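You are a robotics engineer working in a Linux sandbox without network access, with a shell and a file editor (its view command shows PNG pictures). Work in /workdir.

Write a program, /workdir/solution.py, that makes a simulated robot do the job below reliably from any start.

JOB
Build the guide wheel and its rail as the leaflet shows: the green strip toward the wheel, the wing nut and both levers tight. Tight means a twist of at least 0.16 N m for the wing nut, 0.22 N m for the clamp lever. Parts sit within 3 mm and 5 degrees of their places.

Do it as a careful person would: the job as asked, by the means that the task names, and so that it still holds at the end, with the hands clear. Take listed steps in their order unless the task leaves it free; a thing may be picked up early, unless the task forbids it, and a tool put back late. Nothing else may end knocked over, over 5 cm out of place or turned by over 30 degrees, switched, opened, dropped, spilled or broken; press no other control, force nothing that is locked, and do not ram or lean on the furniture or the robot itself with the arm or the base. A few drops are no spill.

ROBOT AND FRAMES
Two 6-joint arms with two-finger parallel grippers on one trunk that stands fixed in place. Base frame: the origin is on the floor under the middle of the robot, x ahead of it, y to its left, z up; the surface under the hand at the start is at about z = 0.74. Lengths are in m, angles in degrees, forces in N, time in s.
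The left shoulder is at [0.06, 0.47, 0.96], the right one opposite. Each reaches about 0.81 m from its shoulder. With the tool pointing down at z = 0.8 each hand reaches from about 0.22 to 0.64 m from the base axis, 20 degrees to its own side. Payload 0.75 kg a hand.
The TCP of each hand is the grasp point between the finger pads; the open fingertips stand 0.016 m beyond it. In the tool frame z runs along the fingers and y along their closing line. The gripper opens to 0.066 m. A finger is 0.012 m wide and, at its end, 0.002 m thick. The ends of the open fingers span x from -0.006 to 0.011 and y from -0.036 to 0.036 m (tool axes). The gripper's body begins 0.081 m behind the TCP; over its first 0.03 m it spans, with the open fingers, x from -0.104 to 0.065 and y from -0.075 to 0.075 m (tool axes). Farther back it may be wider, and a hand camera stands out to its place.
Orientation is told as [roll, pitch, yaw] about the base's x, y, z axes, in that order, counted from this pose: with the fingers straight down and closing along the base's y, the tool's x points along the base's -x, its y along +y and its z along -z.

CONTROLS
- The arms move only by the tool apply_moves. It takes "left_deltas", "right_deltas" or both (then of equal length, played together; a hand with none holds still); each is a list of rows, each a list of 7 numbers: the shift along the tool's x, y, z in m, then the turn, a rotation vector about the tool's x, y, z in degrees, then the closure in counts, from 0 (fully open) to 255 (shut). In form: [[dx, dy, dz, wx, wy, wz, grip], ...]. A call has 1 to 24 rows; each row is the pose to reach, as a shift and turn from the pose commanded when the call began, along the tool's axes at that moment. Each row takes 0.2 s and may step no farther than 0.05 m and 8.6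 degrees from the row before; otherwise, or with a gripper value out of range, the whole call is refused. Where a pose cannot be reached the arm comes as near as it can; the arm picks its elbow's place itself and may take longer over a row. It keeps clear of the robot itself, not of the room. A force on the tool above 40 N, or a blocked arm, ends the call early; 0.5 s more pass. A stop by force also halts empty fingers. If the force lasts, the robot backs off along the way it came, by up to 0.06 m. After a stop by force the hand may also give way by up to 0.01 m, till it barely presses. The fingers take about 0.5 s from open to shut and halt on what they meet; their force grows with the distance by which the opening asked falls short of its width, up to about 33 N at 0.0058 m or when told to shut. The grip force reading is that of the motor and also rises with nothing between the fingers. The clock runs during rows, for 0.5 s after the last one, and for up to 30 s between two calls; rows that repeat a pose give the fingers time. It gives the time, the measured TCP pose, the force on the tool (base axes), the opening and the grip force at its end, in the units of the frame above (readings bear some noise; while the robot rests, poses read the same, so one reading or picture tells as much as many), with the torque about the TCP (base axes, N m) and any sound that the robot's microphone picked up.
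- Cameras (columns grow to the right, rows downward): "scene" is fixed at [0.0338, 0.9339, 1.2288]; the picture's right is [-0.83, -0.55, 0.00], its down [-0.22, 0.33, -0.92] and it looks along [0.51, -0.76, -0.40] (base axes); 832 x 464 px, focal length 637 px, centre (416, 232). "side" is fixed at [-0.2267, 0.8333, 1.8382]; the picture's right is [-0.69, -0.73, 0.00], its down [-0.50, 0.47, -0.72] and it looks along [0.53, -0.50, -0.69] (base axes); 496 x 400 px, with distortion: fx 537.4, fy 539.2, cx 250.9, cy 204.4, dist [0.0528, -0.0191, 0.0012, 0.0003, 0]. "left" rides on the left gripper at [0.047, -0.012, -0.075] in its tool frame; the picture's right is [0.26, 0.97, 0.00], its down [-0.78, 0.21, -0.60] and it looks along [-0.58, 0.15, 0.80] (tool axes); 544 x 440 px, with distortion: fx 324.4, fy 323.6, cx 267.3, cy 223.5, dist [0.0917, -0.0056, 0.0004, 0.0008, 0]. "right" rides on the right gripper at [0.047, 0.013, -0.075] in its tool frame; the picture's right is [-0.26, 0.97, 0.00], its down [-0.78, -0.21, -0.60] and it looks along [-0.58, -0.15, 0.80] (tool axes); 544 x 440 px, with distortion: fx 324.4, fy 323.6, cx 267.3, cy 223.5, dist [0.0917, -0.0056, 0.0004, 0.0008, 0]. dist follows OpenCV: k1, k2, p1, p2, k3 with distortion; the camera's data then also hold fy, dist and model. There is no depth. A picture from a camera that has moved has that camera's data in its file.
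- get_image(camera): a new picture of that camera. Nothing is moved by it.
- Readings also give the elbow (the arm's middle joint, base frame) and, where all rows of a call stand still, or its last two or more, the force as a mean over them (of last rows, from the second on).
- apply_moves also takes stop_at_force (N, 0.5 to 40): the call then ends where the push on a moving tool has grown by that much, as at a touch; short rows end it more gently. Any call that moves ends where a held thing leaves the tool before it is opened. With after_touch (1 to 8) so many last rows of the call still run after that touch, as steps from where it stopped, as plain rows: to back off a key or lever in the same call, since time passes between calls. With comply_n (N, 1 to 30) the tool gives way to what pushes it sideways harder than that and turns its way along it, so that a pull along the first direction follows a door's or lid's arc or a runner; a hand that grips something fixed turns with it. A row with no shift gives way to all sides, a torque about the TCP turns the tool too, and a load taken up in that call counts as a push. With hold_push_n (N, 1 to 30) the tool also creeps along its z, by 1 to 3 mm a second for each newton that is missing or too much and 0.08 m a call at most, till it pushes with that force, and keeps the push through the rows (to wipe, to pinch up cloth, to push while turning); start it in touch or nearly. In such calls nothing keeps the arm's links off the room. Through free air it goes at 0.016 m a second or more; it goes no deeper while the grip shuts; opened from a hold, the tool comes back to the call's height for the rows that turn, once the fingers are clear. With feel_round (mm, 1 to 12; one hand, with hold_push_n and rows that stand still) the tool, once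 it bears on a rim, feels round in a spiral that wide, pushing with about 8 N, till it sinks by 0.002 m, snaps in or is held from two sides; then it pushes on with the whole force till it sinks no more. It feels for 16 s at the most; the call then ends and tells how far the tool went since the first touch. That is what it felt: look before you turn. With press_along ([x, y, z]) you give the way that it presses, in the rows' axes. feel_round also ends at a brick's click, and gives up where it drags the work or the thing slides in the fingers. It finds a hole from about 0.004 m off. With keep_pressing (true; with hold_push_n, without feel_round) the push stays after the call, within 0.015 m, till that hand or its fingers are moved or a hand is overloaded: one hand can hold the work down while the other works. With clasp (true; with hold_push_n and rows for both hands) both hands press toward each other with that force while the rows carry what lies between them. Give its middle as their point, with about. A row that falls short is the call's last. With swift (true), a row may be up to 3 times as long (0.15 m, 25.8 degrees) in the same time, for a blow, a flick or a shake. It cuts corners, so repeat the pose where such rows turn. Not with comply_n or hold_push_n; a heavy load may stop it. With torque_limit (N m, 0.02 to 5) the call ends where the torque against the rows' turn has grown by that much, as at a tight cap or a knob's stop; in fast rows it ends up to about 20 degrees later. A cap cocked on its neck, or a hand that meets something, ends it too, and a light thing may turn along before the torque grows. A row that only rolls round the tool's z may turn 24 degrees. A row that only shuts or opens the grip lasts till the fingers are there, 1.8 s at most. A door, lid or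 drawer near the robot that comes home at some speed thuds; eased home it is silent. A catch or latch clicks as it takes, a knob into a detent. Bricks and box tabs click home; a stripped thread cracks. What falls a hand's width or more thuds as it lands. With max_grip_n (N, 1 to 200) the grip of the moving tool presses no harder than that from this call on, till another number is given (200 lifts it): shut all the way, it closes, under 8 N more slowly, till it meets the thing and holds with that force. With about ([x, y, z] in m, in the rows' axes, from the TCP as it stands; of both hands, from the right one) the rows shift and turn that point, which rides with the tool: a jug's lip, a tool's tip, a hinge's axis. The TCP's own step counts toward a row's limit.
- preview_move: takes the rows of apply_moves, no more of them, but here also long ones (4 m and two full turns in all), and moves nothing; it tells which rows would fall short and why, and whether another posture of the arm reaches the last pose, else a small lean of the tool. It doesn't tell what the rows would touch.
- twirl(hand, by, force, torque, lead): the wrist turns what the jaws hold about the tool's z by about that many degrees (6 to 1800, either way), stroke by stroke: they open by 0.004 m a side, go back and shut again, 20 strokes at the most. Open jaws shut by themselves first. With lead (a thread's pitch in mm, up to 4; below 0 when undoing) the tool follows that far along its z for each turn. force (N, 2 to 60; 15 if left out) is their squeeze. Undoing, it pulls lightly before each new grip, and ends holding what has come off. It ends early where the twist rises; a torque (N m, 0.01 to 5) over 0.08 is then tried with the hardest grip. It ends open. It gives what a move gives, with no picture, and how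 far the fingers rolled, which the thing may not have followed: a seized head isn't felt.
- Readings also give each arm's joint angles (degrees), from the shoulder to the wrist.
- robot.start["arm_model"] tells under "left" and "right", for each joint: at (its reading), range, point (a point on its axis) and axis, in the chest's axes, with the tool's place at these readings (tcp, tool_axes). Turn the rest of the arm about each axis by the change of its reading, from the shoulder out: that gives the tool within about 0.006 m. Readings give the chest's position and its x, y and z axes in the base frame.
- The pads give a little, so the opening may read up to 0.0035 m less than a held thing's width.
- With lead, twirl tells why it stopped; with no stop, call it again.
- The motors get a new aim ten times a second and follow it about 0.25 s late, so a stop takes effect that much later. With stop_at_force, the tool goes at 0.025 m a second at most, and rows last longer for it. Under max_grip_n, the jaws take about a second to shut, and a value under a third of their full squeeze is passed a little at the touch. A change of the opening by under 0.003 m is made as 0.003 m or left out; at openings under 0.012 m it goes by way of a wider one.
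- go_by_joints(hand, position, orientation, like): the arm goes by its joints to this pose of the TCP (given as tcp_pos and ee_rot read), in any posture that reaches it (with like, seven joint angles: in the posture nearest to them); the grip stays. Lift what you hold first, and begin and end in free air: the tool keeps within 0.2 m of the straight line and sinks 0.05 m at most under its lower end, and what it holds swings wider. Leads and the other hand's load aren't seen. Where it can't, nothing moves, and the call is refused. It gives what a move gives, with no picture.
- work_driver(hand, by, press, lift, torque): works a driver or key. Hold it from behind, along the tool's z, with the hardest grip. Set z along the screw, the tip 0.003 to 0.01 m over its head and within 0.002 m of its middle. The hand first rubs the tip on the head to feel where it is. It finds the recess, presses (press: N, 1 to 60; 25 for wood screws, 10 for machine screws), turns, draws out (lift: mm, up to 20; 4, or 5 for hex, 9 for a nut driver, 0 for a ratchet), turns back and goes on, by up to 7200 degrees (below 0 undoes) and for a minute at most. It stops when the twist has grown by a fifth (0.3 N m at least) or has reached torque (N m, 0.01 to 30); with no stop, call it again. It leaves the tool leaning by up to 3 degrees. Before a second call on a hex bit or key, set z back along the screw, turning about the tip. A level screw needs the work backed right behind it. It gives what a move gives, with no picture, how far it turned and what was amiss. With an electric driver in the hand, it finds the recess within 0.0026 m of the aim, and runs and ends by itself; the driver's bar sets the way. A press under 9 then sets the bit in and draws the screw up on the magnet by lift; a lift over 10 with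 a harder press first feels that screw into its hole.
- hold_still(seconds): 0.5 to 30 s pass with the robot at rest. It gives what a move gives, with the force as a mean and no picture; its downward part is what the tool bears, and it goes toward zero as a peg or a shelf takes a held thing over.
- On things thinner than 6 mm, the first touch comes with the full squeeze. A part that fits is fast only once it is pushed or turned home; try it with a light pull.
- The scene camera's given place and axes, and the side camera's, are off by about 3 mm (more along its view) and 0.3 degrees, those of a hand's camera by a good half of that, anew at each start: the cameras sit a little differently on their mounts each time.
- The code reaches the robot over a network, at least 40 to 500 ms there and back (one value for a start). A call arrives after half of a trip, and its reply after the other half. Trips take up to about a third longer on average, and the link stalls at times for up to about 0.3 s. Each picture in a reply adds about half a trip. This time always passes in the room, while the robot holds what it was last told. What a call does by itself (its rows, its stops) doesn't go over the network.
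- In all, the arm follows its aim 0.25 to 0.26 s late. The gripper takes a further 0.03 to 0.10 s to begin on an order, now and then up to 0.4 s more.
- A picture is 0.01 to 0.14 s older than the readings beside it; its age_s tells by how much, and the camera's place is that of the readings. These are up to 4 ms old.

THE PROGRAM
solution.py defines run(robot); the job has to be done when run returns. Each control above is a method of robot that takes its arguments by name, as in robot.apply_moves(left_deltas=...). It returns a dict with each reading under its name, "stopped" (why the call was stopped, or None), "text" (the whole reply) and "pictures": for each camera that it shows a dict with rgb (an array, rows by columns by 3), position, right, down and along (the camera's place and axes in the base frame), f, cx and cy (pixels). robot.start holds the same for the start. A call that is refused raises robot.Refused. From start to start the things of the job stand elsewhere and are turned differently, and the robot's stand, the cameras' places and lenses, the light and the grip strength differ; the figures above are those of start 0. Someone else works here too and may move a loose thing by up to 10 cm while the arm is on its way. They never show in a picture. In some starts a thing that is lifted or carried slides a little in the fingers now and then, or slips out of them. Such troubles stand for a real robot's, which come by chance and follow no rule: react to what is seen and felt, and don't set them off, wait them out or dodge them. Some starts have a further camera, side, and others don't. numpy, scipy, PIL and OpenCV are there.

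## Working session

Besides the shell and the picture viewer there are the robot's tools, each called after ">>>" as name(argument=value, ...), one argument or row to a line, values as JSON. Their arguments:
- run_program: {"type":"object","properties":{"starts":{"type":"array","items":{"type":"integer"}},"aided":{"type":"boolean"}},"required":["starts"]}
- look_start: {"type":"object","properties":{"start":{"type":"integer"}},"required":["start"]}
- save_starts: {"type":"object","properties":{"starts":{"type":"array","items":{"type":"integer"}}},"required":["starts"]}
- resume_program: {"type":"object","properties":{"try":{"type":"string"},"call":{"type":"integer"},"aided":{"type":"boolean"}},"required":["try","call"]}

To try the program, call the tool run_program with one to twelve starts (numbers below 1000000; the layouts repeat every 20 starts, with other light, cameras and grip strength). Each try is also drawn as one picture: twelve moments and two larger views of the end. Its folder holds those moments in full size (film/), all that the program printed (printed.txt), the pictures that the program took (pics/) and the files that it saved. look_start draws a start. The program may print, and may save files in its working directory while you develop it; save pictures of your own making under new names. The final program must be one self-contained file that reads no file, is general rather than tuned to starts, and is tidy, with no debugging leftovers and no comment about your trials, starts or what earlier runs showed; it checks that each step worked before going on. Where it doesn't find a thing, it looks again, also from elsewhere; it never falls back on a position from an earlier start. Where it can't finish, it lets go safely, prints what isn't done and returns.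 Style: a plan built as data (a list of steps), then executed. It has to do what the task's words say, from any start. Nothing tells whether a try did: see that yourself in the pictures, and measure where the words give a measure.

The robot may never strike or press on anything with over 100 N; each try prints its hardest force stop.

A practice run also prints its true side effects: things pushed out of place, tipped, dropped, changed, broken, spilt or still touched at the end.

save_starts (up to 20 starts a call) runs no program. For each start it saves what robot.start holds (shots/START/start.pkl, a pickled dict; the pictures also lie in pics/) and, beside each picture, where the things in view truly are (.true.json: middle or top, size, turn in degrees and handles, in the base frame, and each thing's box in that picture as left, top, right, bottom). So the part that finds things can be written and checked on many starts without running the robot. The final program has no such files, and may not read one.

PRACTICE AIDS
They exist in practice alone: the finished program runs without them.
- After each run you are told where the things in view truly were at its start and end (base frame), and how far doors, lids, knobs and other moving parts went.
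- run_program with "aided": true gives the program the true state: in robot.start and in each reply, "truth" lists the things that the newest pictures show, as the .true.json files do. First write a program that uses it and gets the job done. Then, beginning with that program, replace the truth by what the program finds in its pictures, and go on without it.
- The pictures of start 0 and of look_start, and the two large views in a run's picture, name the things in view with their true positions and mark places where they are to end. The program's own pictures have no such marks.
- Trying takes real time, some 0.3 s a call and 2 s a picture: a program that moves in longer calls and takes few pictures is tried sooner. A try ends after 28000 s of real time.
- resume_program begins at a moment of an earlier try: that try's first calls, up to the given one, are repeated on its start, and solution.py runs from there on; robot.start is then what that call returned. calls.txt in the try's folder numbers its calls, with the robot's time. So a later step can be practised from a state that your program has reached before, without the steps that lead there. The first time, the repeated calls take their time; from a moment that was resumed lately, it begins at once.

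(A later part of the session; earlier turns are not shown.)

```bash
cd /workdir/src; cat g_planner.py h_cell.py i_survey.py
```

```text
from f_room import *  # DEV


# ---------------------------------------------------------------- choosing grasps

PAD = np.array([3, 0, 6]) * MM
Grasp = namedtuple("Grasp", "hold width opening loose cost family")
Move = namedtuple("Move", "arm grasp goal")


def pinch(height, azimuth, lean, aside=0):
    """The tool's pose in a part's frame, with the middle of the pads at a height (mm) on its axis or beside it."""
    R = leaning(azimuth * DEG, lean * DEG)
    return pose(UP * height * MM + R @ ([0, aside * MM, 0] - PAD), R)


def grasps(width, heights, leans, best, azimuths=None, aside=(0,), play=(26, 12), frame=np.eye(4), toll=0,
           lenience=15, slack=10, fits=True):
    """Pinches of a part, the first heights and plays being the better; those that fit it alike share a family."""
    return [Grasp(frame @ pinch(height, azimuth, lean, offset), width * MM, min((width + room) * MM, JAW),
                  (width + slack) * MM, toll + 0.6 * i + 1.2 * j + ((lean - best) / lenience) ** 2,
                  fits and (height, lean, offset, azimuths and azimuth))
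            for i, height in enumerate(heights) for j, room in enumerate(play) for lean in leans
            for offset in aside for azimuth in azimuths or range(0, 360, 10)]


LEANS = range(15, 56, 5)
ENDWAYS = (-20, -10, 0, 10, 20, 160, 170, 180, 190, 200)
SIDEWAYS = rx(-np.pi / 2)
GRASPS = {
    "bush": grasps(31.7, [14, 16], LEANS, 30),
    "disc": grasps(32, [38, 45], LEANS, 25),
    "tyre": grasps(18.4, [30, 33], LEANS, 35, aside=(-44.6, 44.6), play=[18], toll=-2, slack=6),
    "hub": grasps(51.8, [38], LEANS, 25, play=[14]),
    "bearing": grasps(31.4, [20], LEANS, 25),
    "spacer": grasps(23.8, [13.5], LEANS, 25),
    "nut": grasps(24, [13.5], LEANS, 20, ENDWAYS)
    + grasps(47.2, [25], range(0, 51, 10), 10, (90, 270), play=[18], toll=1, fits=False)
    + [grasp for x in (-18, 18) for grasp in grasps(6, [23], range(0, 51, 10), 10, ENDWAYS, play=[14],
                                                    frame=pose([x * MM, 0, 0]), toll=2, fits=False)],
    "sleeve": grasps(32.7, [28, 38], LEANS, 25),
    "rail": grasps(35, [14], range(0, 51, 10), 10, (0, 180), frame=pose([0, 4.3 * MM, 0]), fits=False),
    "lever": grasps(31.6, [10], range(45, 61, 5), 50, [-90, 90], play=[18])
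    + [grasp for side in (1, -1) for rise in (0, 4, 7) for skew in (0, -10, 10, -20, 20) for grasp in grasps(
        30 + abs(skew) / 4, [0, -5, 5], side * np.arange(35, 146, 5), 85 * side, [-90 * side], lenience=30,
        frame=pose([0, rise * MM, 16 * MM], ry(skew * DEG)), toll=rise / 4 + abs(skew) / 12, fits=False)]
    + grasps(9, [5, 9], range(0, 56, 5), 10, ENDWAYS, frame=pose([0.032, 0, 0.0385], SIDEWAYS), toll=1.5, fits=False),
}
WEIGHTS = {"disc": 5.0, "tyre": 2.0, "hub": 1.0, "sleeve": 1.0, "rail": 3.3}
THREADED = ("nut", "lever")
SWING = 30 * DEG
HOVER, LIFT = 22 * MM, 30 * MM
DETOUR = 2.5
SPOT_ROWS = np.r_[-48:-24:6, -24:24:4, 24:49:6] / 100


def backed(T, distance):
    return T @ pose([0, 0, -distance])


def approach(tool):
    """The poses by which the open hand comes to a grasp; it looks from the first."""
    return [backed(raised(tool, 14 * MM), 60 * MM), raised(tool, 14 * MM), tool]


def strain(q, load):
    """How awkward postures are: stretched out, with a straight wrist, twisted far or near a joint's end."""
    beyond = np.maximum(q - JOINT_HIGH, JOINT_LOW - q).max(-1) / DEG
    _, _, elbow, twist, bend, roll = np.moveaxis(q / DEG, -1, 0)
    cost = ((np.minimum(elbow + 55 - 4.5 * load, 0) / 11) ** 2 + (np.minimum(bend - 28, 0) / 14) ** 2
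            + 0.6 * (twist / 90) ** 2 + 0.3 * (roll / 120) ** 2 + (np.maximum(beyond + 8, 0) / 4) ** 2)
    return np.where(beyond < 0, cost, np.inf)


def follow(arm, poses, load=0, stride=50 * DEG):
    """The strain of passing through poses, for one run of poses or many side by side."""
    q = postures(arm.shoulder, np.array(poses)) - arm.errors[:6]
    smooth = (np.abs(np.diff(q, axis=0)) < stride).all((0, -1))
    return np.where(smooth, strain(q, load).max(0), np.inf)


def cheapest(options, extra, bound=np.inf):
    """The least total cost and its option, of (cost, option) pairs whose extra cost is worked out on demand."""
    best = (bound, None)
    for cost, option in sorted(options, key=lambda pair: pair[0]):
        if cost >= best[0]:
            break
        total = cost + extra(option)
        if total < best[0]:
            best = total, option
    return best


class Planner:
    """Finds an arm, a grasp and, where need be, a stop on the bench that get a part to its place."""

    def __init__(self, room, arms, thing, gone=(), ahead=()):
        self.room, self.thing, self.load = room, thing, WEIGHTS.get(thing.kind, 0)
        self.others = room.contents(thing, *gone) + list(ahead)
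        self.solids = Solids(self.others)
        self.arms, self.grasps = list(arms.values()), GRASPS[thing.kind]
        self.holds = np.array([grasp.hold for grasp in self.grasps])
        self.tolls = np.array([grasp.cost for grasp in self.grasps])
        self.far_ends = {}

    def crowding(self, arm, poses, opening, solids):
        """The cost of passing close to things with the hand; what lies under it may be closer."""
        skin, least = hand_skin(arm.side, opening), np.inf
        for tool in poses:
            least = min(least, self.room.clearance(skin, raised(tool, 3 * MM), solids, 6 * MM))
            if least < 0:
                return np.inf
        return (max(6 * MM - least, 0) / (2 * MM)) ** 2 + 10 * max(2 - least / MM, 0)

    def with_strain(self, T, costs):
        """Costs by arm and grasp, with the strain of grasping the part at pose T added."""
        axes = T[2, :3] @ self.holds[:, :3, :3]
        costs = np.where((axes[:, 2] < -0.45) & (np.abs(axes[:, 1]) < 0.25), costs + 10 * axes[:, 1] ** 2, np.inf)
        for row, arm in zip(costs, self.arms):
            hopeful = np.isfinite(row)
            row[hopeful] += follow(arm, approach(T @ self.holds[hopeful]), self.load)
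        return costs

    def with_crowding(self, T, costs, bound=np.inf, wanted=1):
        """Costs by arm and grasp, with crowding at pose T added, for as many of the cheapest as are wanted."""
        totals, solids = np.full(costs.shape, np.inf), Solids([(self.thing.shape, T), *self.others])
        for i in zip(*np.unravel_index(np.argsort(costs, axis=None), costs.shape)):
            if costs[i] >= bound or (totals <= costs[i] + 0.2).sum() >= wanted:
                break
            grasp = self.grasps[i[1]]
            poses = approach(T @ grasp.hold)[::-1]
            totals[i] = costs[i] + self.crowding(self.arms[i[0]], poses, grasp.opening, solids)
        return totals

    def choice(self, costs, goal=None):
        """The least of the costs, and the move that goes with it."""
        i, j = np.unravel_index(costs.argmin(), costs.shape)
        return costs[i, j], Move(self.arms[i], self.grasps[j], goal) if costs[i, j] < np.inf else None

    def fitting(self, arm, place, grasp):
        """Cost and seated pose of the best way down a post."""
        goals = np.array([self.room.seated(place) @ pose(R=rz(a * DEG)) for a in range(0, 360, 10)])
        tools, tip = goals @ grasp.hold, POSTS[place.post][2] - place.seat
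        swing = [raised(goals @ pose(R=rz(-turn)) @ grasp.hold, tip - 5 * MM) for turn in np.linspace(0, SWING, 4)]
        down = swing if place.kind in THREADED else [tools]
        poses = np.array([raised(tools, tip + HOVER), *down, *approach(down[-1])[1::-1]])
        cost, i = cheapest(zip(follow(arm, poses, self.load), range(len(goals))),
                           lambda i: self.crowding(arm, poses[1:, i], grasp.loose, self.solids))
        return cost, None if i is None else goals[i]

    def onward(self, T, place):
        """Costs of going from pose T straight to a place, by arm and grasp, but for the crowding at T."""
        if place not in self.far_ends:
            families = {grasp.family: grasp for grasp in self.grasps if grasp.family}
            ends = [{family: self.fitting(arm, place, grasp)[0] for family, grasp in families.items()}
                    for arm in self.arms]
            self.far_ends[place] = np.array([[end.get(grasp.family, np.inf) for grasp in self.grasps] for end in ends])
        return self.with_strain(T, self.tolls + self.far_ends[place])

    def takings(self, wanted=1):
        """Costs of the easiest ways to take the part as it lies."""
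        T = self.thing.pose
        return self.with_crowding(T, self.with_strain(T, np.tile(self.tolls, (len(self.arms), 1))), wanted=wanted)

    def spots(self):
        """Poses on the bench where the part, lying as it does, has room all round."""
        thing = self.thing
        turns = range(0, 360, 30) if thing.kind in THREADED or tilt_of(thing.pose) > 0.5 else range(0, 360, 60)
        resting = moved(thing.pose, [*-thing.middle[:2], self.room.plate[2, 3] - put(thing.pose, thing.skin)[:, 2].min()])
        for x, y, turn in itertools.product((-0.135, -0.11, -0.04, 0.05), SPOT_ROWS, turns):
            T = pose([*put(self.room.plate, [x, y, 0])[:2], 0], rz(turn * DEG)) @ resting
            points = put(T, thing.skin[::3])
            if (self.room.on_bench(points, -0.026 if thing.kind == "disc" else 0.02)
                    and self.solids.gap(np.vstack([points, points + UP * LIFT]), enough=0.02) >= 0.02):
                yield T

    def staging(self, goals, onward=None, bound=np.inf):
        """The best move that lays the part at one of the goals, counting the costs of going on from there."""
        takings, best, options = self.takings(np.inf), (bound, None), []
        for T in goals:
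            later = onward(T) if onward else np.zeros(1)
            if later.min() < bound:
                there = self.with_strain(T, takings)
                options.append((there.min() + later.min(), len(options), T, there, later))
        for tried, (rough, _, T, there, later) in enumerate(sorted(options)):
            if rough >= best[0] - 0.1 * tried:
                break
            later = self.with_crowding(T, later, best[0] - there.min()).min() if onward else 0
            if later < best[0]:
                cost, move = self.choice(self.with_crowding(T, there, best[0] - later), T)
                best = min(best, (cost + later, move), key=lambda pair: pair[0])
        return best if best[1] else (np.inf, None)

    def next_move(self, place):
        """A move straight to the place, or else one that leaves the part better placed on the bench."""
        best = self.choice(self.with_crowding(self.thing.pose, self.onward(self.thing.pose, place)))
        if best[0] > DETOUR + 1:
            cost, move = self.staging(self.spots(), lambda T: self.onward(T, place), best[0] - DETOUR)
            best = (cost + DETOUR, move) if move else best
        return best
from g_planner import *  # DEV


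# ---------------------------------------------------------------- moving about the bench

PARK = np.array([0.3, 0.45, 1.0])
PASSING = 20 * MM
SWEEP = np.array([0.7, 0.7, 0.5, 0.2, 0.25, 0.1])
SHOULDER = np.eye(6)[1]
SHRUGS = sorted(itertools.product(np.array([0, 7, 15, 28]) * DEG, repeat=2), key=sum)
RISES = sorted(itertools.product(np.array([0, 25, 50, 90, 140]) * MM, repeat=2), key=sum)


def bearing(arm, point):
    return np.arctan2(*(point - arm.shoulder)[1::-1])


def low_ways(start, goal):
    """Closely spaced poses on ways from start to goal, turning either way round; the lowest ways come first."""
    for first, last in RISES:
        a, b = raised(start, first), raised(goal, last)
        twist = twist_to(a, b)
        for turn in [twist[:3], twist[:3] - 2 * np.pi * unit(twist[:3])][:1 + (abs(twist[2]) > np.pi / 2)]:
            way = swept(a, np.r_[turn, twist[3:]], steps_for(np.r_[turn, twist[3:]], 3 * MM, DEG))
            share = np.arange(1, len(way) + 1) / len(way)
            way[:, 2, 3] -= max(twist[5], 0) * (share - share ** 2)
            yield np.array([*between(start, a, 3 * MM), *way, *between(b, goal, 3 * MM)])


class Cell:
    """The robot at its bench: it moves the arms clear of things, and looks."""

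    def __init__(self, robot):
        self.rig = Rig(robot)
        self.arms = self.rig.arms
        scene = Shot(robot.start["pictures"]["scene"])
        plate = plate_guess(scene)[1]
        self.room = Room(plate, leaflet_guess(scene, plate)[1])
        self.calibration = Calibration(self.arms, plate)
        self.in_work = self.bound_for = None

    def nearest_arm(self, point):
        return min(self.arms.values(), key=lambda arm: np.linalg.norm(point - arm.shoulder))

    def look(self, arm):
        self.rig.call("hold_still", seconds=0.5)
        shot = Shot(self.rig.call("get_image", camera=arm.side)["pictures"][arm.side], arm.camera_at(arm.q)[0])
        shot.hide_fingers(arm.tool, arm.opening)
        return shot

    def leeway(self, arm, tools):
        """By how much the hand and its load clear things, beyond what is asked, on a way through tool poses."""
        points, margins = hand_skin(arm.side, arm.opening)
        if arm.thing:
            carried_points = put(arm.held, arm.thing.skin)
            points, margins = np.vstack([points, carried_points]), np.r_[margins, 0 * carried_points[:, 0]]
        solids = Solids(self.room.contents(arm.thing))
        gaps = np.array([self.room.clearance((points, margins), T, solids, PASSING) for T in tools])
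        gone = np.r_[0, np.cumsum(np.linalg.norm(np.diff(np.array(tools)[:, :3, 3], axis=0), axis=1))]
        asked = np.minimum(PASSING, np.minimum(gaps[0] + 0.2 * gone, gaps[-1] + 0.2 * (gone[-1] - gone)))
        return (gaps - asked).min() + 2 * MM

    def travel(self, arm, goal):
        """Goes to a tool pose by the joints, with the shoulder raised on the way as far as it takes."""
        def shortfall(way):
            return max(-self.leeway(arm, [arm.tool_at(q) for a, b in itertools.pairwise(way) for q in
                                          np.linspace(a, b, int(np.linalg.norm(SWEEP * (b - a)) / 0.02) + 2)]), 0)

        end = arm.joints_for(goal)
        ways = [(0, [arm.aim, arm.aim - first * SHOULDER, end - last * SHOULDER, end]) for first, last in SHRUGS]
        if (way := cheapest(ways, shortfall, 0.8 * PASSING)[1]) is None:
            raise Trouble(f"the {arm.side} arm has no free way")
        for a, b in itertools.pairwise(way):
            for q in np.linspace(a, b, int(np.ceil(np.abs(b - a).max() / (75 * DEG))) + 1)[1:]:
                arm.go(q)

    def carry(self, arm, goal):
        """Takes a held part to a tool pose slowly, level and low; by the joints only if there is no such way."""
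        start = arm.tool_at(arm.aim)
        bearable = max(follow(arm, [T], arm.load) for T in (start, goal)) + 3
        for way in low_ways(start, goal):
            if follow(arm, way, arm.load, 6 * DEG) < bearable and self.leeway(arm, [*way[::5], goal]) >= 0:
                return arm.glide(way)
        self.travel(arm, goal)

    def park(self, arm):
        place = pose(PARK * [1, arm.sign, 1], TOOL_DOWN)
        if np.abs(twist_to(arm.tool, place)[3:]).max() > 0.05:
            self.travel(arm, place)

    def call_up(self, arm, goal):
        """Sends one arm to a tool pose, with the other one out of its way."""
        for other in self.arms.values():
            if other is not arm:
                self.park(other)
        self.travel(arm, goal)
from h_cell import *  # DEV


# ---------------------------------------------------------------- finding the parts

SIGHT_LINE = unit([-0.36, 0, 0.93])
HIGH = BENCH + 0.195
# Views of the plate: distance, and the hand's lean, turn and roll.
PLATE_VIEWS = [(0.38, 10, 0, 0), (0.34, 25, 55, 0), (0.34, 25, -55, 0), (0.33, 30, 0, 70), (0.33, 30, 0, -70),
               (0.34, 40, 0, 0), (0.3, 35, 30, -30), (0.3, 35, -30, 30)]
PATCHES = [(-0.2, 0.06), (-0.2, 0.22), (-0.2, 0.38), (-0.2, 0.52), (-0.06, 0.46), (-0.06, 0.3), (-0.06, 0.13),
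           (0.12, 0.08), (0.12, 0.23), (0.12, 0.38), (0.12, 0.53)]
CELL = 3 * MM

# Bounds on red over green, blue over green and green, each taken relative to the bench.
COLOURS = {"orange": [(2.05, 0, 0), (9, 0.75, 9)], "red": [(2.05, 0.8, 0), (99, 1.5, 9)],
           "bronze": [(1.15, 0, 0), (2.05, 0.68, 9)], "blue": [(0, 1.17, 0), (1.6, 9, 9)],
           "green": [(0, 0, 0), (0.93, 0.9, 9)], "pale": [(1.2, 0.82, 0.95), (1.7, 1.14, 9)],
           "grey": [(1.14, 0.82, 0), (1.7, 1.14, 9)], "black": [(1.14, 0.82, 0), (1.7, 1.14, 0.85)]}
# How the parts look from above: the colours of their prisms, the height (mm) to look at, and how they may lie.
Look = namedtuple("Look", "colours height turns rests", defaults=([0], [np.eye(4)]))
WHOLE = slice(None)
LOOKS = {"tyre": Look({"orange": WHOLE}, 32), "disc": Look({"pale": WHOLE}, 4),
         "rail": Look({"pale": slice(1), "green": slice(1, 2)}, 16, range(0, 360, 3)), "hub": Look({"pale": WHOLE}, 26),
         "lever": Look({"blue": WHOLE}, 18, range(0, 360, 10), [LYING]), "nut": Look({"red": WHOLE}, 16, range(0, 180, 15)),
         "bush": Look({"bronze": WHOLE}, 14), "sleeve": Look({"pale": WHOLE}, 42), "bearing": Look({"grey": WHOLE}, 16),
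         "spacer": Look({"black": WHOLE}, 11)}


def chart(shots, grid, colours, known):
    """How far pictures agree on one of the colours at level points, where known solids do not account for it."""
    total, weights = np.zeros(grid.shape[:2], np.float32), np.full(grid.shape[:2], 1e-3, np.float32)
    for shot in shots:
        taken = shot.hidden.copy()
        for shape, T in known:
            for prism in shape:
                cv2.fillConvexPoly(taken, cv2.convexHull(shot.project(put(T, prism.hull)).round().astype(np.int32)), 1)
        taken = cv2.dilate(taken, np.ones((5, 5), np.uint8))
        pixels = shot.project(grid).astype(np.float32)
        colour, seen = shot.colours(pixels)
        bench = colour[seen][::16][bench_coloured(colour[seen][::16])]
        if len(bench) > 20:
            red, green, blue = cv2.split(colour / np.median(bench, 0) + 1e-3)
            traits = cv2.merge([red / green, blue / green, green])
            shown = np.any([cv2.inRange(traits, *np.array(COLOURS[name], float)) for name in colours], 0)
            free = cv2.remap(taken, pixels, None, cv2.INTER_NEAREST, borderValue=1) == 0
            weight = unit(shot.camera[:3, 3] - grid[free])[:, 2] ** 6
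            total[free] += weight * shown[free]
            weights[free] += weight
    return total / weights


def stencil(shape, T):
    """Weights that compare the inside of a shape's outline, seen from above, with a band round it."""
    size = int(max(np.abs(put(T, prism.hull)[:, :2]).max() for prism in shape) / CELL) + 5
    points = np.mgrid[-size:size + 1, -size:size + 1, -1:0].reshape(3, -1).T * CELL
    inside = np.any([prism.hides(put(inv(T), points), put(inv(T), 10 * UP)) for prism in shape], 0)
    inside = inside.reshape(2 * size + 1, -1).astype(np.float32)
    band = cv2.dilate(inside, cv2.getStructuringElement(cv2.MORPH_ELLIPSE, (7, 7))) - inside
    return inside / inside.sum() - band / band.sum()


class Surveyor(Cell):
    """Calibrates the arms on the plate, and keeps track of the parts on the bench."""

    def face(self, arm, target, distance, lean, turn=0, roll=0, lowest=HIGH):
        """Turns the camera to a point, with the hand leaning more than asked where reach or room call for that."""
        skin, solids, options = hand_skin(arm.side, JAW), Solids(self.room.contents()), []
        for more in range(0, 61, 5):
            R = leaning(bearing(arm, target) + turn * DEG, (lean + more) * DEG) @ rz(roll * DEG)
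            T = pose(target - R @ (arm.mount[:3, 3] * [1, 0, 1] + distance * SIGHT_LINE), R)
            T = raised(T, max(lowest - T[2, 3], 0))
            options.append((follow(arm, [T]) + more / 3, T))
        T = cheapest(options, lambda T: 0 if self.room.clearance(skin, T, solids, PASSING) >= PASSING else np.inf)[1]
        if T is not None:
            self.call_up(arm, T)
        return T is not None

    def views(self, arm, targets, *view):
        return [self.look(arm) for target in targets if self.face(arm, target, *view)]

    def calibrate(self):
        for arm in self.arms.values():
            self.calibration.check_fingers(arm, self.rig.robot.start["pictures"][arm.side])
        for arm, view in itertools.product(self.arms.values(), PLATE_VIEWS):
            for shot in self.views(arm, [put(self.room.plate, [0.05, 0, 0])], *view):
                self.calibration.check_plate(arm, shot)
                self.room.plate = self.calibration.plate
        for arm in self.arms.values():
            if sum(by is arm and q is not None for by, q, _, _ in self.calibration.sightings) < 5:
                raise Trouble(f"the {arm.side} hand has not seen enough of the base plate")

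    def fit(self, shot, thing, guess, doubt, search, start=None):
        others = [(FIXTURES, self.room.plate), *self.room.parts(thing)]
        return Fit(shot, thing.shape, guess, doubt, search, others, start)

    def grid(self, height, around=None, radius=np.inf):
        """Level points over the bench, or over a piece of it."""
        middle = np.zeros(2) if around is None else put(inv(self.room.plate), around)[:2]
        xs, ys = (np.arange(max(low, at - radius), min(high, at + radius), CELL) for low, high, at in zip(*BENCH_TOP, middle))
        return put(self.room.plate, np.dstack([*np.meshgrid(xs, ys, indexing="ij"), np.full((len(xs), len(ys)), height)]))

    def likely_poses(self, shots, thing):
        """Merits and rough poses of the patches on the bench that are most like a part."""
        look = LOOKS[thing.kind]
        grid, merits = self.grid(look.height * MM), 0
        turned = [pose(R=rz(turn * DEG)) @ rest for turn in look.turns for rest in look.rests]
        for colour, prisms in look.colours.items():
            evidence = chart(shots, grid, [colour], self.room.contents(thing)[0 if colour in ("pale", "grey") else 1:])
            merits += np.array([cv2.filter2D(evidence, -1, stencil(thing.shape[prisms], T), borderType=cv2.BORDER_CONSTANT)
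                                for T in turned]) / len(look.colours)
        for _ in range(3):
            k, i, j = np.unravel_index(merits.argmax(), merits.shape)
            yield merits[k, i, j], pose(grid[i, j] - UP * look.height * MM, self.room.plate[:3, :3]) @ turned[k]
            merits[:, np.linalg.norm(grid - grid[i, j], axis=-1) < 0.03] = 0

    def confirm(self, shots, thing, guess):
        """How well a part's edges match the pictures that show it best, and its pose there."""
        def worth(shot):
            ray = shot.camera[:3, 3] - guess[:3, 3]
            return shot.colours(shot.project(put(guess, thing.skin))[None])[1].mean() ** 3 * ray[2] / (ray @ ray)

        doubt = spread(6 if thing.kind == "lever" else [0.3, 0.3, 6], [3, 3, 1])
        fits = [self.fit(shot, thing, guess, doubt, 4) for shot in sorted(shots, key=worth)[-2:]]
        best = max(fits, key=lambda fit: fit.support)
        return sum(fit.support for fit in fits) / max(sum(fit.count for fit in fits), 12), best.pose

    def find(self, shots):
        """Looks for the missing parts in pictures, and tells whether none is missing any more."""
        for thing in [thing for thing in self.room.missing if shots]:
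            options = [(merit, *self.confirm(shots, thing, guess)) for merit, guess in self.likely_poses(shots, thing)]
            merit, score, T = max(options, key=lambda option: option[0] * option[1])
            self.note_find(thing, merit, score, T)  # DEV
            if merit * score > 0.24:
                thing.pose = T
                self.room.gain(thing)
        return not self.room.missing

    def survey(self):
        """Finds all loose parts anew, looking a second time from elsewhere if need be."""
        self.room.lose(*self.room.loose())
        shots = []
        for offset, roll in (((0, 0), 0), ((0.06, 0.07), 30)):
            for arm in self.arms.values():
                targets = put(self.room.plate, np.c_[np.add(PATCHES, offset), np.zeros(len(PATCHES))] * [1, arm.sign, 1])
                shots += self.views(arm, targets, 0.4, -10, 0, roll)
            if self.find(shots):
                break
        self.room.fresh = True

    def relocate(self, thing):
        """Looks for a part round where it was, and else all over the bench."""
        around = thing.middle * [1, 1, 0] + UP * BENCH
        self.room.lose(thing)
        targets = around + np.array([[-0.08, 0.05, 0], [-0.08, -0.05, 0], [0.04, 0, 0]])
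        if not self.find(self.views(self.nearest_arm(around), targets, 0.36, -10)):
            self.survey()

    def glance(self, arm, point):
        """Makes sure that nothing lies round a point on the bench but what is known."""
        if not self.room.fresh:
            shots = self.views(arm, [point * [1, 1, 0] + UP * BENCH], 0.36, -10)
            strange = chart(shots, self.grid(15 * MM, point, 0.13), COLOURS, self.room.contents())
            self.note_glance(shots, strange)  # DEV
            if cv2.blur(strange, (5, 5)).max() > 0.7:
                self.survey()
                raise Trouble("something has been moved")
```

```bash
cd /workdir/src; cat j_handling.py k_rail.py
```

```text
from i_survey import *  # DEV


# ---------------------------------------------------------------- taking, laying and threading parts

STRIDE = 12 * MM
PRESS = 8 * MM
HOME = 2.5 * MM
MIDDLE = np.zeros(3)
# The strip in front of the plate, which both hands reach.
FRONT = [Prism(rectangle(-200, -70, -260, 260), 0, 1)]
TRIES = np.array([[0, 0, 0], [0, 0, 0], [1, 1, 0], [-1, -1, 0], [1, -1, 0], [-1, 1, 0], [0, 0, 0]]) * 1.3 * MM
SLIDES = [pose(PAD + UP * out * MM, ry(swing * DEG)) @ pose(-PAD) for out in (0, 5) for swing in (0, -9, 9, -18, 18)]


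class Handler(Surveyor):
    """Takes parts up, lays them down and threads them on posts."""

    def check_lying(self, arm, thing):
        """Makes sure of a loose part's pose from close by."""
        doubt = spread(4 if thing.kind == "lever" else [0.3, 0.3, 5], [4, 4, 1.5])
        fit = self.fit(self.look(arm), thing, thing.pose, doubt, 10)
        if fit.score < 0.3:
            raise Trouble(f"the {thing.kind} is not where it was")
        thing.pose = fit.pose

    def check_hold(self, arm):
        """Makes sure of how a part sits in the fingers, in which it may have slid."""
        shot, thing = self.look(arm), arm.thing
        if not arm.holding:
            raise Trouble(f"the {thing.kind} has slipped out")
        axes = carried(put(arm.tool @ arm.held, MIDDLE) - put(arm.tool, PAD)) @ np.kron(np.eye(2), arm.tool[:3, :3])
        doubt = axes @ spread([1.5, 3, 1.5], [2, 0.7, 2]) @ axes.T
        fits = [self.fit(shot, thing, arm.tool @ slide @ arm.held, doubt, 6) for slide in SLIDES]
        fit = max(fits, key=lambda fit: fit.support * (1.12 if fit is fits[0] else 1))
        self.note_fit("hold", shot, arm.thing, arm.tool @ arm.held, fit, fits)  # DEV
        if fit.score < 0.28:
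            raise Trouble(f"the {thing.kind} is not seen well in the fingers")
        arm.held = inv(arm.tool) @ fit.pose
        slide = arm.held @ arm.grasp.hold
        if np.linalg.norm(rotvec(slide[:3, :3])) > 16 * DEG or np.linalg.norm(put(slide, PAD) - PAD) > 9 * MM:
            raise Trouble(f"the {thing.kind} has slid too far in the fingers")

    def check_post(self, arm, thing, place, heights):
        """Looks for a part on its post near some heights over its seat, and returns how far it is from being seated."""
        shot = self.look(arm)
        turns = np.arange(0, {"nut": 180, "lever": 360}.get(thing.kind, 1), 30) * DEG
        guesses = [pose(self.room.over(place.post, place.seat + height), rz(yaw_of(thing.pose) + turn))
                   for height in heights for turn in turns]
        doubt = spread([3, 3, 20], [3, 3, 3]) if thing.kind == "tyre" else spread([0.3, 0.3, 20], [1, 1, 3])
        fits = [self.fit(shot, thing, guess, doubt, 8) for guess in guesses]
        fit = max(fits, key=lambda fit: fit.support)
        self.note_fit("post", shot, thing, guesses[0], fit, fits)  # DEV
        if fit.score < 0.3:
            raise Trouble(f"the {thing.kind} is not seen on its post")
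        off = fit.pose[:3, 3] - self.room.over(place.post, place.seat)
        if thing.kind == "tyre":
            thing.pose = fit.pose
            return max(abs(off[2]) + 0.035 * tilt_of(fit.pose), 0.8 * np.hypot(*off[:2]))
        thing.pose = pose(self.room.over(place.post, place.seat + off[2]), rz(yaw_of(fit.pose)))
        return abs(off[2])

    def come_to(self, arm, thing, grasp):
        """Sets the open fingers round a part."""
        self.check_lying(arm, thing)
        arm.grasp = grasp
        arm.jaws(grasp.opening)
        arm.creep(approach(thing.pose @ grasp.hold)[1], PAD, 15 * MM)
        self.check_lying(arm, thing)
        tool = thing.pose @ grasp.hold
        arm.creep(raised(tool, 7 * MM), PAD)
        if not arm.settle(tool, PAD, 2.7 * MM):
            raise Trouble(f"the fingers do not get round the {thing.kind}")

    def shut(self, arm, thing):
        arm.jaws(0)
        if not -4.5 * MM < arm.opening - arm.grasp.width < 3.5 * MM:
            raise Trouble(f"the fingers do not hold the {thing.kind} as they should")
        arm.thing, arm.held = thing, inv(arm.tool) @ thing.pose
        arm.held[1, 3] -= put(arm.held @ arm.grasp.hold, PAD)[1]

    def lift(self, arm):
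        """Lifts a held part straight up till it is clear of the bench and of any post that it is on."""
        T = arm.tool @ arm.held
        to_tips = put(self.room.plate, list(POSTS.values())) - T[:3, 3]
        rise = max([self.room.plate[2, 3] + LIFT - put(T, arm.thing.skin)[:, 2].min(),
                    *(z + HOVER for x, y, z in to_tips if np.hypot(x, y) < 0.01)])
        if rise > 3 * MM:
            arm.slide(raised(arm.tool, rise), 8 * MM)

    def take(self, thing, move):
        arm, grasp = move.arm, move.grasp
        for T in [thing.pose] if move.goal is None else [move.goal, thing.pose]:
            self.glance(arm, put(T @ inv(thing.pose), thing.middle))
        self.in_work, self.bound_for, self.room.fresh = thing, None, False
        self.call_up(arm, approach(thing.pose @ grasp.hold)[0])
        self.come_to(arm, thing, grasp)
        self.shut(arm, thing)
        arm.load = WEIGHTS.get(thing.kind, 0)
        self.lift(arm)
        self.check_hold(arm)

    def release(self, arm):
        """Eases off, lets go and backs away."""
        arm.load, tool = 0, arm.tool
        arm.relax()
        if arm.thing:
            arm.thing.pose = tool @ arm.held
        arm.jaws(arm.grasp.loose)
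        arm.thing = arm.grasp = None
        arm.play(through([tool, *approach(tool)[1::-1]], 10 * MM))
        arm.jaws(JAW)

    def lay(self, arm, goal):
        thing, self.bound_for = arm.thing, None
        self.carry(arm, raised(goal, LIFT) @ arm.grasp.hold)
        with contextlib.suppress(Trouble):
            self.check_hold(arm)
        tool = goal @ inv(arm.held)
        if follow(arm, approach(tool)) == np.inf:
            tool = goal @ arm.grasp.hold
        lowest = min(put(tool @ arm.held, thing.skin)[:, 2].min(), put(tool, FINGER_SKIN)[:, 2].min() - 2 * MM)
        tool = raised(tool, self.room.plate[2, 3] - lowest)
        arm.creep(raised(tool, 8 * MM), PAD, 8 * MM)
        arm.slide(raised(tool, -1 * MM), 3 * MM)
        self.release(arm)
        thing.pose = moved(goal, (thing.middle - put(goal @ inv(thing.pose), thing.middle)) * [1, 1, 0])
        self.check_lying(arm, thing)

    def shift(self, thing, move):
        self.take(thing, move)
        self.lay(move.arm, move.goal)

    def in_front(self, T, thing):
        return Solids([(FRONT, self.room.plate)]).gap(put(T, thing.skin)) < 0.01

    def lay_aside(self, thing, onward=None):
        """Moves a part to a side of the bench, if it can be so that it goes on easily from there."""
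        planner = Planner(self.room, self.arms, thing)
        spots = [T for T in planner.spots()
                 if not self.in_front(T, thing) and np.linalg.norm(T[:3, 3] - thing.pose[:3, 3]) > 0.1]
        move = onward and planner.staging(spots, onward)[1] or planner.staging(spots)[1]
        if not move:
            raise Trouble(f"the {thing.kind} cannot be laid aside")
        self.shift(thing, move)

    def clear_way(self, *places):
        """Lays aside the loose parts that those in the places would shut in, or that are in the rail's way."""
        for thing in self.room.loose():
            own = [place for place in PLACES if place.kind == thing.kind and not self.room.at(place)]
            ahead = [(SHAPES[place.kind], self.room.seated(place))
                     for place in places if PLACES.index(place) < PLACES.index(own[0])]
            points = put(thing.pose, thing.skin)
            if not ahead or Solids(ahead).gap(points, enough=0.35) >= 0.35:
                continue
            now, later = (Planner(self.room, self.arms, thing, self.room.loose(), solids) for solids in ((), ahead))
            covered = min(Solids(ahead).gap(points + UP * rise) for rise in (0, LIFT / 2, LIFT)) < 8 * MM
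            in_way = RAIL in places and thing.kind == "lever" and self.in_front(thing.pose, thing)
            if covered or in_way or later.takings().min() > now.takings().min() + 3:
                place = min(own, key=lambda place: np.linalg.norm(self.room.seated(place)[:3, 3] - thing.middle))
                self.lay_aside(thing, lambda T: later.onward(T, place))

    def make_room(self, things, plan):
        """Lays aside a neighbour without which there would be a plan for one of the things."""
        for thing, other in itertools.product(things, self.room.loose()):
            near = self.in_front(other.pose, other) or np.linalg.norm(other.middle - thing.middle) < 0.25
            if other is not thing and near and plan(Planner(self.room, self.arms, thing, [other])):
                return self.lay_aside(other)
        raise Trouble(f"there is no way to move the {things[0].kind}")

    def fetch(self, place):
        """Takes a part up so that it can go on its post, laying it down on the way where need be."""
        for _ in range(4):
            if not (things := self.room.loose(place.kind)):
                raise Trouble(f"no {place.kind} is found")
            plans = [(*Planner(self.room, self.arms, thing).next_move(place), thing) for thing in things]
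            cost, move, thing = min(plans, key=lambda plan: plan[0])
            self.note_plan(place, cost, move)  # DEV
            if move is None:
                self.make_room(things, lambda planner: planner.next_move(place)[1])
            elif move.goal is None:
                self.take(thing, move)
                return move.arm
            else:
                self.shift(thing, move)
        raise Trouble(f"the {place.kind} cannot be taken so that it fits")

    def heights(self, holes, seated):
        """How far a held part is over its seated pose. holes tells for each hand the point that it answers for."""
        return {arm: (put(arm.tool @ arm.held, hole) - put(seated, hole))[2] for arm, hole in holes.items()}

    def bring(self, holes, goal, count=2):
        self.rig.play({arm: arm.line(goal @ inv(arm.held), count=count) for arm in holes})

    def check_holds(self, holes):
        for arm in holes:
            self.check_hold(arm)

    def sink(self, holes, seated, height, enough):
        """Lowers a held part toward a height, and feels round for the hole wherever it stays higher than enough."""
        self.bring(holes, raised(seated, height), 3)
        for arm in holes:
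            if self.heights(holes, seated)[arm] > enough:
                arm.feel_round()
        return max(self.heights(holes, seated).values()) <= enough

    def enter(self, holes, seated, tip):
        """Gets a part that is held over its posts onto their tips."""
        for aside in TRIES:
            self.check_holds(holes)
            for above in (14 * MM, 8 * MM, 3 * MM):
                goal = moved(seated, aside + UP * (tip + above))
                self.bring(holes, goal)
                for arm, hole in holes.items():
                    arm.allow_for(goal @ inv(arm.held), put(arm.held, hole))
            if self.sink(holes, moved(seated, aside), tip - PRESS, tip - 2.2 * MM):
                return
            self.bring(holes, raised(seated, tip + HOVER), 8)
        raise Trouble("a part does not go onto its post")

    def lower(self, holes, seated):
        """Takes a part down its posts to its seat."""
        setbacks = 0
        while (height := max(self.heights(holes, seated).values())) > HOME:
            if not self.sink(holes, seated, max(height - STRIDE, -5 * MM), max(height - 6 * MM, HOME)):
                setbacks += 1
                if setbacks > 4:
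                    raise Trouble("a part does not go down its post")
                self.bring(holes, raised(seated, max(self.heights(holes, seated).values()) + 4 * MM))
                self.check_holds(holes)

    def offer(self, arm, place):
        """Carries a part over its post; returns its seated pose and the height of the post's tip over that."""
        seated = Planner(self.room, self.arms, arm.thing).fitting(arm, place, arm.grasp)[1]
        if seated is None:
            raise Trouble(f"the {place.kind} cannot be brought to its post")
        tip, self.bound_for = POSTS[place.post][2] - place.seat, place
        self.carry(arm, raised(seated, tip + HOVER) @ arm.grasp.hold)
        return seated, tip

    def thread(self, place):
        """Puts a part on its post and sees that it sits on its seat."""
        if self.room.at(place):
            return
        arm = self.fetch(place)
        thing = arm.thing
        seated, tip = self.offer(arm, place)
        self.enter({arm: MIDDLE}, seated, tip)
        self.lower({arm: MIDDLE}, seated)
        self.release(arm)
        if self.check_post(arm, thing, place, [0]) > HOME:
            raise Trouble(f"the {thing.kind} does not sit on its seat")
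        thing.place = place
from j_handling import *  # DEV


# ---------------------------------------------------------------- the rail

RAIL_TIP = POSTS[RAIL.post][2] - RAIL.seat
RAIL_READY = pose([-0.135, 0, 0], ACROSS)


def end_grasp(arm, lean):
    """A pinch near the arm's own end of the rail, with the fingers leaning toward its middle."""
    hold = pose([arm.sign * 133 * MM, 4.3 * MM, 0]) @ pinch(13.5, 90 + 90 * arm.sign, lean)
    return Grasp(hold, 35 * MM, 56 * MM, 45 * MM, ((lean - 25) / 15) ** 2, "end")


def entry(roll):
    """The height over its seat that the rail gets down to while it is rolled."""
    return max(RAIL_TIP - 2.5 * MM - (9.2 * np.cos(roll) - 8.2) * MM / (np.sin(roll) + 1e-9), 0)


class RailFitter(Handler):
    """Lays the rail ready in front of the wheel, and lifts it onto the studs with both hands."""

    def rail_way(self, lying, goal):
        """The rail's poses from where it lies, over the wheel, to above the studs."""
        over = [pose(put(self.room.plate, [x, 0, 0.165]), goal[:3, :3]) for x in (-0.06, 0.06)]
        return through([raised(lying, LIFT), raised(lying, 0.14), *over, raised(goal, RAIL_TIP + HOVER)], 12 * MM)

    def rail_plan(self, planner, lying):
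        """Grasps and goal: where the studs are far off, the rail is rolled toward the robot as far as need be."""
        for roll in np.arange(0, 27, 1.5) * DEG:
            goal = self.room.seated(RAIL) @ pose(R=rx(-roll))
            way = np.array([lying, *self.rail_way(lying, goal), raised(goal, entry(roll))])
            grasps = {arm: cheapest([(grasp.cost + follow(arm, way @ grasp.hold), grasp)
                                     for grasp in (end_grasp(arm, lean) for lean in range(20, 56, 5))],
                                    lambda grasp: planner.crowding(arm, approach(lying @ grasp.hold), grasp.opening,
                                                                   planner.solids))[1]
                      for arm in self.arms.values()}
            if all(grasps.values()):
                return grasps, goal
        return None

    def rail_move(self, planner):
        """A move that lays the rail where both hands can take it, with the green strip toward the robot."""
        for y in (0, -0.03, 0.03, -0.06, 0.06):
            goal = moved(self.room.plate @ RAIL_READY, [0, y, 0])
            if planner.solids.gap(put(goal, planner.thing.skin)) > 0.01 and self.rail_plan(planner, goal):
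                if move := planner.staging([goal])[1]:
                    return move
        return None

    def ready_rail(self, rail):
        """Gets the rail to lie ready, and returns the plan for going on with both hands."""
        for _ in range(4):
            planner = Planner(self.room, self.arms, rail)
            off = np.abs(twist_to(self.room.plate @ RAIL_READY, rail.pose))
            if off[:3].max() < 12 * DEG and off[3:].max() < 0.07 and (plan := self.rail_plan(planner, rail.pose)):
                return plan
            if move := self.rail_move(planner):
                self.shift(rail, move)
            else:
                self.make_room([rail], self.rail_move)
        raise Trouble("the rail cannot be laid ready")

    def take_rail(self, rail, grasps):
        self.in_work, self.bound_for, seen = rail, None, {}
        for arm in grasps:
            self.park(arm)
        for arm, grasp in grasps.items():
            self.travel(arm, approach(rail.pose @ grasp.hold)[0])
        for arm, grasp in grasps.items():
            self.come_to(arm, rail, grasp)
            seen[arm] = rail.pose
        for arm in grasps:
            rail.pose = seen[arm]
            self.shut(arm, rail)
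            arm.load = WEIGHTS["rail"] / 2
        self.rig.play({arm: between(arm.tool, raised(arm.tool, LIFT), 0, 4) for arm in grasps})
        for arm in grasps:
            self.check_hold(arm)

    def check_holds(self, holes):
        """Two hands on the rail have to agree on where it is lengthwise."""
        super().check_holds(holes)
        poses = {arm: arm.tool @ arm.held for arm in holes}
        middle = np.mean([T[:3, 3] for T in poses.values()], 0)
        for arm, T in poses.items():
            arm.held = arm.held @ pose([put(inv(T), middle)[0], 0, 0])

    def seat_rail(self, goal, seated):
        """Gets the rail onto both studs and down them; a hand that cannot follow it down lets go."""
        holes = {arm: np.array([arm.sign * HOLE, 0, 0]) for arm in self.arms.values()}
        self.enter(holes, goal, RAIL_TIP)
        level = np.array([raised(seated, RAIL_TIP - PRESS), seated])
        for arm in self.arms.values():
            if follow(arm, level @ arm.grasp.hold) == np.inf:
                self.release(arm)
                del holes[arm]
        if holes:
            self.bring(holes, level[0], 4)
            self.lower(holes, seated)
        for arm in holes:
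            self.release(arm)

    def check_rail(self, rail, arms):
        """Sees that the ends of the rail lie on their sleeves."""
        seated = self.room.seated(RAIL)
        for arm in arms:
            fit = self.fit(self.look(arm), rail, seated, spread([3, 1, 0.3], [1, 1, 3]), 8)
            hole = [arm.sign * HOLE, 0, 0]
            if fit.score < 0.4 or np.abs(put(fit.pose, hole) - put(seated, hole)).max() > 3.5 * MM:
                raise Trouble("the rail does not lie on its sleeves")
        rail.pose = seated

    def fit_rail(self, place):
        if self.room.at(place):
            return
        if not self.room.loose("rail"):
            raise Trouble("the rail is not found")
        rail, = self.room.loose("rail")
        self.clear_way(RAIL)
        grasps, goal = self.ready_rail(rail)
        self.trail = np.array([rail.pose, *self.rail_way(rail.pose, goal)])
        self.take_rail(rail, grasps)
        self.rig.play({arm: self.trail[1:] @ inv(arm.held) for arm in grasps})
        self.bound_for = place
        self.seat_rail(goal, self.room.seated(RAIL))
        self.check_rail(rail, grasps)
        rail.place = place

    def take_rail_back(self, arms):
        """Lays the rail down where it was taken, going back the way that it came."""
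        now, self.bound_for = arms[0].tool @ arms[0].held, None
        way = through([now, *self.trail[nearest(self.trail, now)::-1]], 13 * MM)
        self.rig.play({arm: way @ inv(arm.held) for arm in arms})
        for arm in arms:
            self.release(arm)
```

```bash
cd /workdir/src; cat l_screws.py m_job.py
```

```text
from k_rail import *  # DEV


# ---------------------------------------------------------------- the wing nut and the levers

PITCH = 1.25 * MM
FORK_OPENING = 33 * MM
FORK_START, FORK_END = -105 * DEG, 160 * DEG
NUT_RUBS, NUT_TIGHT = 0.2, 0.8
HANDLE_HEIGHT = 38.5 * MM
CRANK_STEP = 20 * DEG
LEVER_RUBS, LEVER_TIGHT = 0.28, 0.65
Crank = namedtuple("Crank", "radius lean depth")
CRANKS = [(((46 - radius) / 10) ** 2 + (lean / 30) ** 2 + (10 - depth) / 3, Crank(radius * MM, lean * DEG, depth * MM))
          for radius in range(31, 50, 3) for lean in range(15, 61, 3) for depth in range(10, -6, -3)]


def fingertip(crank):
    """The point between the shut fingers that is kept level with a lever's handle."""
    return np.array([3.5 * MM, 0, 15.9 * MM - crank.depth])


class ScrewFitter(RailFitter):
    """Starts the nut and the levers on their threads, runs them down and tightens them."""

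    def start_thread(self, place):
        """Sets a part on its post, turns it a little, and lets go once a light pull does not lift it."""
        if self.room.at(place):
            return
        arm = self.fetch(place)
        thing, holes = arm.thing, {arm: MIDDLE}
        seated, tip = self.offer(arm, place)
        turned = seated @ pose(R=rz(-SWING))
        for _ in range(3):
            self.enter(holes, seated, tip)
            arm.play(between(raised(seated, tip - PRESS), raised(turned, tip - PRESS), 0, 8) @ inv(arm.held))
            height = self.heights(holes, seated)[arm]
            with contextlib.suppress(Halt):
                self.rig.send({arm: arm.line(raised(turned, height + 8 * MM) @ inv(arm.held), count=4)})
            if self.heights(holes, seated)[arm] < height + 3 * MM:
                self.release(arm)
                self.check_post(arm, thing, place, [height])
                thing.place = place
                return
            self.bring(holes, raised(turned, tip + HOVER), 4)
            arm.play(between(raised(turned, tip + HOVER), raised(seated, tip + HOVER), 0, 8) @ inv(arm.held))
        raise Trouble(f"the {thing.kind} does not take its thread")

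    def check_screw(self, arm, thing):
        """Sees how far a part on its thread is turned, and returns its height over its seat."""
        height = thing.pose[2, 3] - self.room.over(thing.place.post, thing.place.seat)[2]
        return self.check_post(arm, thing, thing.place, [height])

    def turn_nut(self, place):
        """Turns the wing nut by half turns, with the half open fingers as a fork on its wings."""
        nut = self.room.at(place)
        arm = self.nearest_arm(nut.pose[:3, 3])
        azimuth = bearing(arm, nut.pose[:3, 3])

        def fork(lean):
            return backed(pose(nut.pose[:3, 3] + UP * 6 * MM, leaning(azimuth, lean)), 16 * MM)

        lean = min(np.arange(10, 36, 2) * DEG, key=lambda lean: follow(arm, [fork(lean)]) + (lean / (10 * DEG)) ** 2)
        self.call_up(arm, backed(fork(lean), 30 * MM))
        self.check_screw(arm, nut)
        arm.creep(backed(fork(lean), 8 * MM), PAD)
        for _ in range(24):
            arm.settle(fork(lean), PAD, 2 * MM)
            left = self.check_screw(arm, nut)
            rest = arm.aim[5]
            arm.roll(FORK_START + (azimuth - yaw_of(nut.pose) - FORK_START) % np.pi)
            arm.jaws(FORK_OPENING)
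            twist = 0
            with contextlib.suppress(Halt):
                while arm.aim[5] - rest < FORK_END - DEG and twist < NUT_TIGHT:
                    step = 3 * DEG if twist > NUT_RUBS else np.pi if left > 2.5 * MM else 15 * DEG
                    arm.roll(min(step, rest + FORK_END - arm.aim[5]))
                    twist = -arm.torque @ arm.tool[:3, 2]
                arm.roll(-15 * DEG)
            arm.jaws(JAW)
            arm.roll(rest - arm.aim[5])
            if twist >= NUT_TIGHT:
                break
        arm.slide(backed(fork(lean), 30 * MM))
        if twist < NUT_TIGHT or self.check_screw(arm, nut) > HOME:
            raise Trouble("the wing nut does not get tight on its seat")

    def crank_pose(self, arm, lever, crank, angle):
        point = lever.pose[:3, 3] + rz(angle) @ [crank.radius, 0, HANDLE_HEIGHT]
        return pose(point, leaning(bearing(arm, lever.pose[:3, 3]), crank.lean)) @ pose(-fingertip(crank))

    def best_crank(self, arm, lever, angle):
        """How the shut fingers best stand beside a lever, at an angle round it."""
        planner = Planner(self.room, self.arms, lever)
        solids = Solids([*planner.others, (lever.shape[:2], raised(lever.pose, 2 * MM))])
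        tools = [self.crank_pose(arm, lever, crank, angle) for _, crank in CRANKS]
        costs = follow(arm, [tools]) + [cost for cost, _ in CRANKS]
        i = cheapest(zip(costs, range(len(tools))), lambda i: planner.crowding(arm, [tools[i]], 0, solids) / 2)[1]
        if i is None:
            raise Trouble("the fingers cannot get round a lever")
        return CRANKS[i][1]

    def crank_round(self, arm, lever):
        """Pushes a lever's handle clockwise with the shut fingers, for a turn or two; tells whether it got tight."""
        angle = yaw_of(lever.pose) + 2.5 * CRANK_STEP
        cranks = [self.best_crank(arm, lever, angle - i * CRANK_STEP) for i in range(18)]
        start = self.crank_pose(arm, lever, cranks[0], angle)
        self.travel(arm, raised(start, 30 * MM))
        arm.jaws(0)
        for above in (20 * MM, 8 * MM, 0):
            arm.creep(raised(start, above), fingertip(cranks[0]))
        gone, twist = 0, 0
        while gone < 2.1 * 2 * np.pi and twist < LEVER_TIGHT:
            gone += CRANK_STEP / 4 if twist > LEVER_RUBS else CRANK_STEP
            index, part = divmod(gone / CRANK_STEP + 1e-6, 1)
            crank = Crank(*np.array([cranks[int(index + i) % 18] for i in (0, 1)]).T @ [1 - part, part])
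            goal = raised(self.crank_pose(arm, lever, crank, angle - gone), -PITCH * gone / (2 * np.pi))
            try:
                (self.rig.send if twist > LEVER_RUBS else self.rig.play)({arm: arm.line(goal, 8 * MM)})
            except Halt:
                twist = LEVER_TIGHT
            outward = (put(arm.tool, fingertip(crank)) - lever.pose[:3, 3]) * [1, 1, 0]
            if twist < LEVER_TIGHT:
                twist = arm.push(fingertip(crank), np.cross(unit(outward), UP)) * np.linalg.norm(outward)
            if twist > LEVER_RUBS:
                arm.trim = arm.trim - 0.5 * unit(outward) * max(np.linalg.norm(outward) - crank.radius - 2 * MM, 0)
            self.note(arm, lever, crank, angle - gone, outward, twist)  # DEV
        arm.slide(self.crank_pose(arm, lever, crank, np.arctan2(outward[1], outward[0]) + CRANK_STEP / 2), 8 * MM)
        arm.slide(raised(arm.tool, 30 * MM), 10 * MM)
        arm.jaws(JAW)
        return twist >= LEVER_TIGHT

    def turn_lever(self, place):
        """Cranks a lever till it is on its seat and a further hard push no longer turns it."""
        lever, arm, pushes = self.room.at(place), self.arms[place.post], 0
        for _ in range(10):
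            self.face(arm, lever.pose[:3, 3] + UP * 25 * MM, 0.17, 15, lowest=0)
            before = yaw_of(lever.pose)
            if self.check_screw(arm, lever) < HOME and pushes > 1 and abs(wrap(yaw_of(lever.pose) - before)) < 12 * DEG:
                return
            pushes = pushes + 1 if self.crank_round(arm, lever) else 0
        raise Trouble("a lever does not get tight on its seat")
from l_screws import *  # DEV


# ---------------------------------------------------------------- the job

ATTEMPTS = 6


class Fitter(ScrewFitter):
    """Does the steps of the job, and gets things back in order when one goes wrong."""

    def put_down(self, arm):
        """Lays a held part on a free spot, or else where it was taken; lets go of one that its thread holds."""
        try:
            self.lift(arm)
        except Halt:
            return self.release(arm)
        planner = Planner(self.room, self.arms, arm.thing)
        ways = [(approach(T @ arm.grasp.hold), T) for T in planner.spots()]
        way = cheapest([(follow(arm, way[0], arm.load), way) for way in ways],
                       lambda way: planner.crowding(arm, way[0], arm.grasp.loose, planner.solids))[1]
        self.lay(arm, way[1] if way else arm.thing.pose)

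    def free_hands(self):
        """Gets the empty hands away from the work, and puts down what is held."""
        for arm in self.arms.values():
            if arm.grasp and not arm.holding:
                self.release(arm)
            elif arm.closure and not arm.grasp:
                arm.slide(backed(arm.tool, 30 * MM), 10 * MM)
                arm.jaws(JAW)
        holders = [arm for arm in self.arms.values() if arm.holding]
        if holders and holders[0].grasp.family == "end":
            self.take_rail_back(holders)
        elif holders:
            self.put_down(holders[0])

    def find_on_post(self, thing, place):
        """Looks for a part that was let go of at its place; it counts as fitted if it is seen on its seat."""
        if thing.kind == "rail":
            for arm in self.arms.values():
                self.park(arm)
                self.face(arm, self.room.over(arm.side, RAIL.seat), 0.2, 20, lowest=0)
                self.check_rail(thing, [arm])
        else:
            arm = self.nearest_arm(self.room.over(place.post, 0))
            tip = POSTS[place.post][2] - place.seat
            self.face(arm, self.room.over(place.post, place.seat + 20 * MM), 0.22, 20, lowest=0)
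            off = self.check_post(arm, thing, place, [tip - 5 * MM] if thing.kind in THREADED else np.arange(0, tip, 5 * MM))
            if off > HOME and thing.kind not in THREADED:
                return self.room.gain(thing)
        self.room.gain(thing)
        thing.place = place

    def recover(self):
        """Frees the hands, and finds out where the part in work has got to."""
        self.free_hands()
        thing = self.in_work
        if thing and not thing.place:
            self.room.lose(thing)
            if self.bound_for:
                with contextlib.suppress(Trouble):
                    return self.find_on_post(thing, self.bound_for)
            self.relocate(thing)
        elif self.room.missing and self.room.things:
            self.survey()

    def attempt(self, step):
        """Tries a step till it has worked, and tells whether it has."""
        for tried in range(ATTEMPTS):
            try:
                if tried:
                    self.recover()
                step.action(self, *step.places)
                return True
            except (Trouble, ValueError) as trouble:
                print(f"{step.title}: {trouble}")
                self.note_trouble(step, trouble)  # DEV
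        return False

    def stand_clear(self):
        self.free_hands()
        for arm in self.arms.values():
            self.park(arm)


Step = namedtuple("Step", "title action places", defaults=[()])
PLAN = [
    Step("calibrate the arms on the base plate", Fitter.calibrate),
    Step("find the parts", Fitter.survey),
    Step("put the bush on the axle", Fitter.thread, WHEEL[:1]),
    Step("make way for the wheel", Fitter.clear_way, [*WHEEL[1:], NUT]),
    *[Step(f"put the {place.kind} on the axle", Fitter.thread, [place]) for place in WHEEL[1:]],
    Step("start the wing nut on the axle", Fitter.start_thread, [NUT]),
    Step("tighten the wing nut", Fitter.turn_nut, [NUT]),
    Step("make way for the rail", Fitter.clear_way, [*SLEEVES, RAIL]),
    *[Step(f"put a sleeve on the {place.post} stud", Fitter.thread, [place]) for place in SLEEVES],
    Step("put the rail on the studs", Fitter.fit_rail, [RAIL]),
    *[Step(f"{verb} the {place.post} lever", action, [place])
      for place in LEVERS for verb, action in (("start", Fitter.start_thread), ("tighten", Fitter.turn_lever))],
    Step("take the hands away", Fitter.stand_clear),
]


def run(robot):
    fitter = Fitter(robot)
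    for number, step in enumerate(PLAN):
        if not fitter.attempt(step):
            fitter.attempt(PLAN[-1])
            print("Not done:", "; ".join(step.title for step in PLAN[number:-1]))
            return
    print("The guide wheel and its rail are built.")
```

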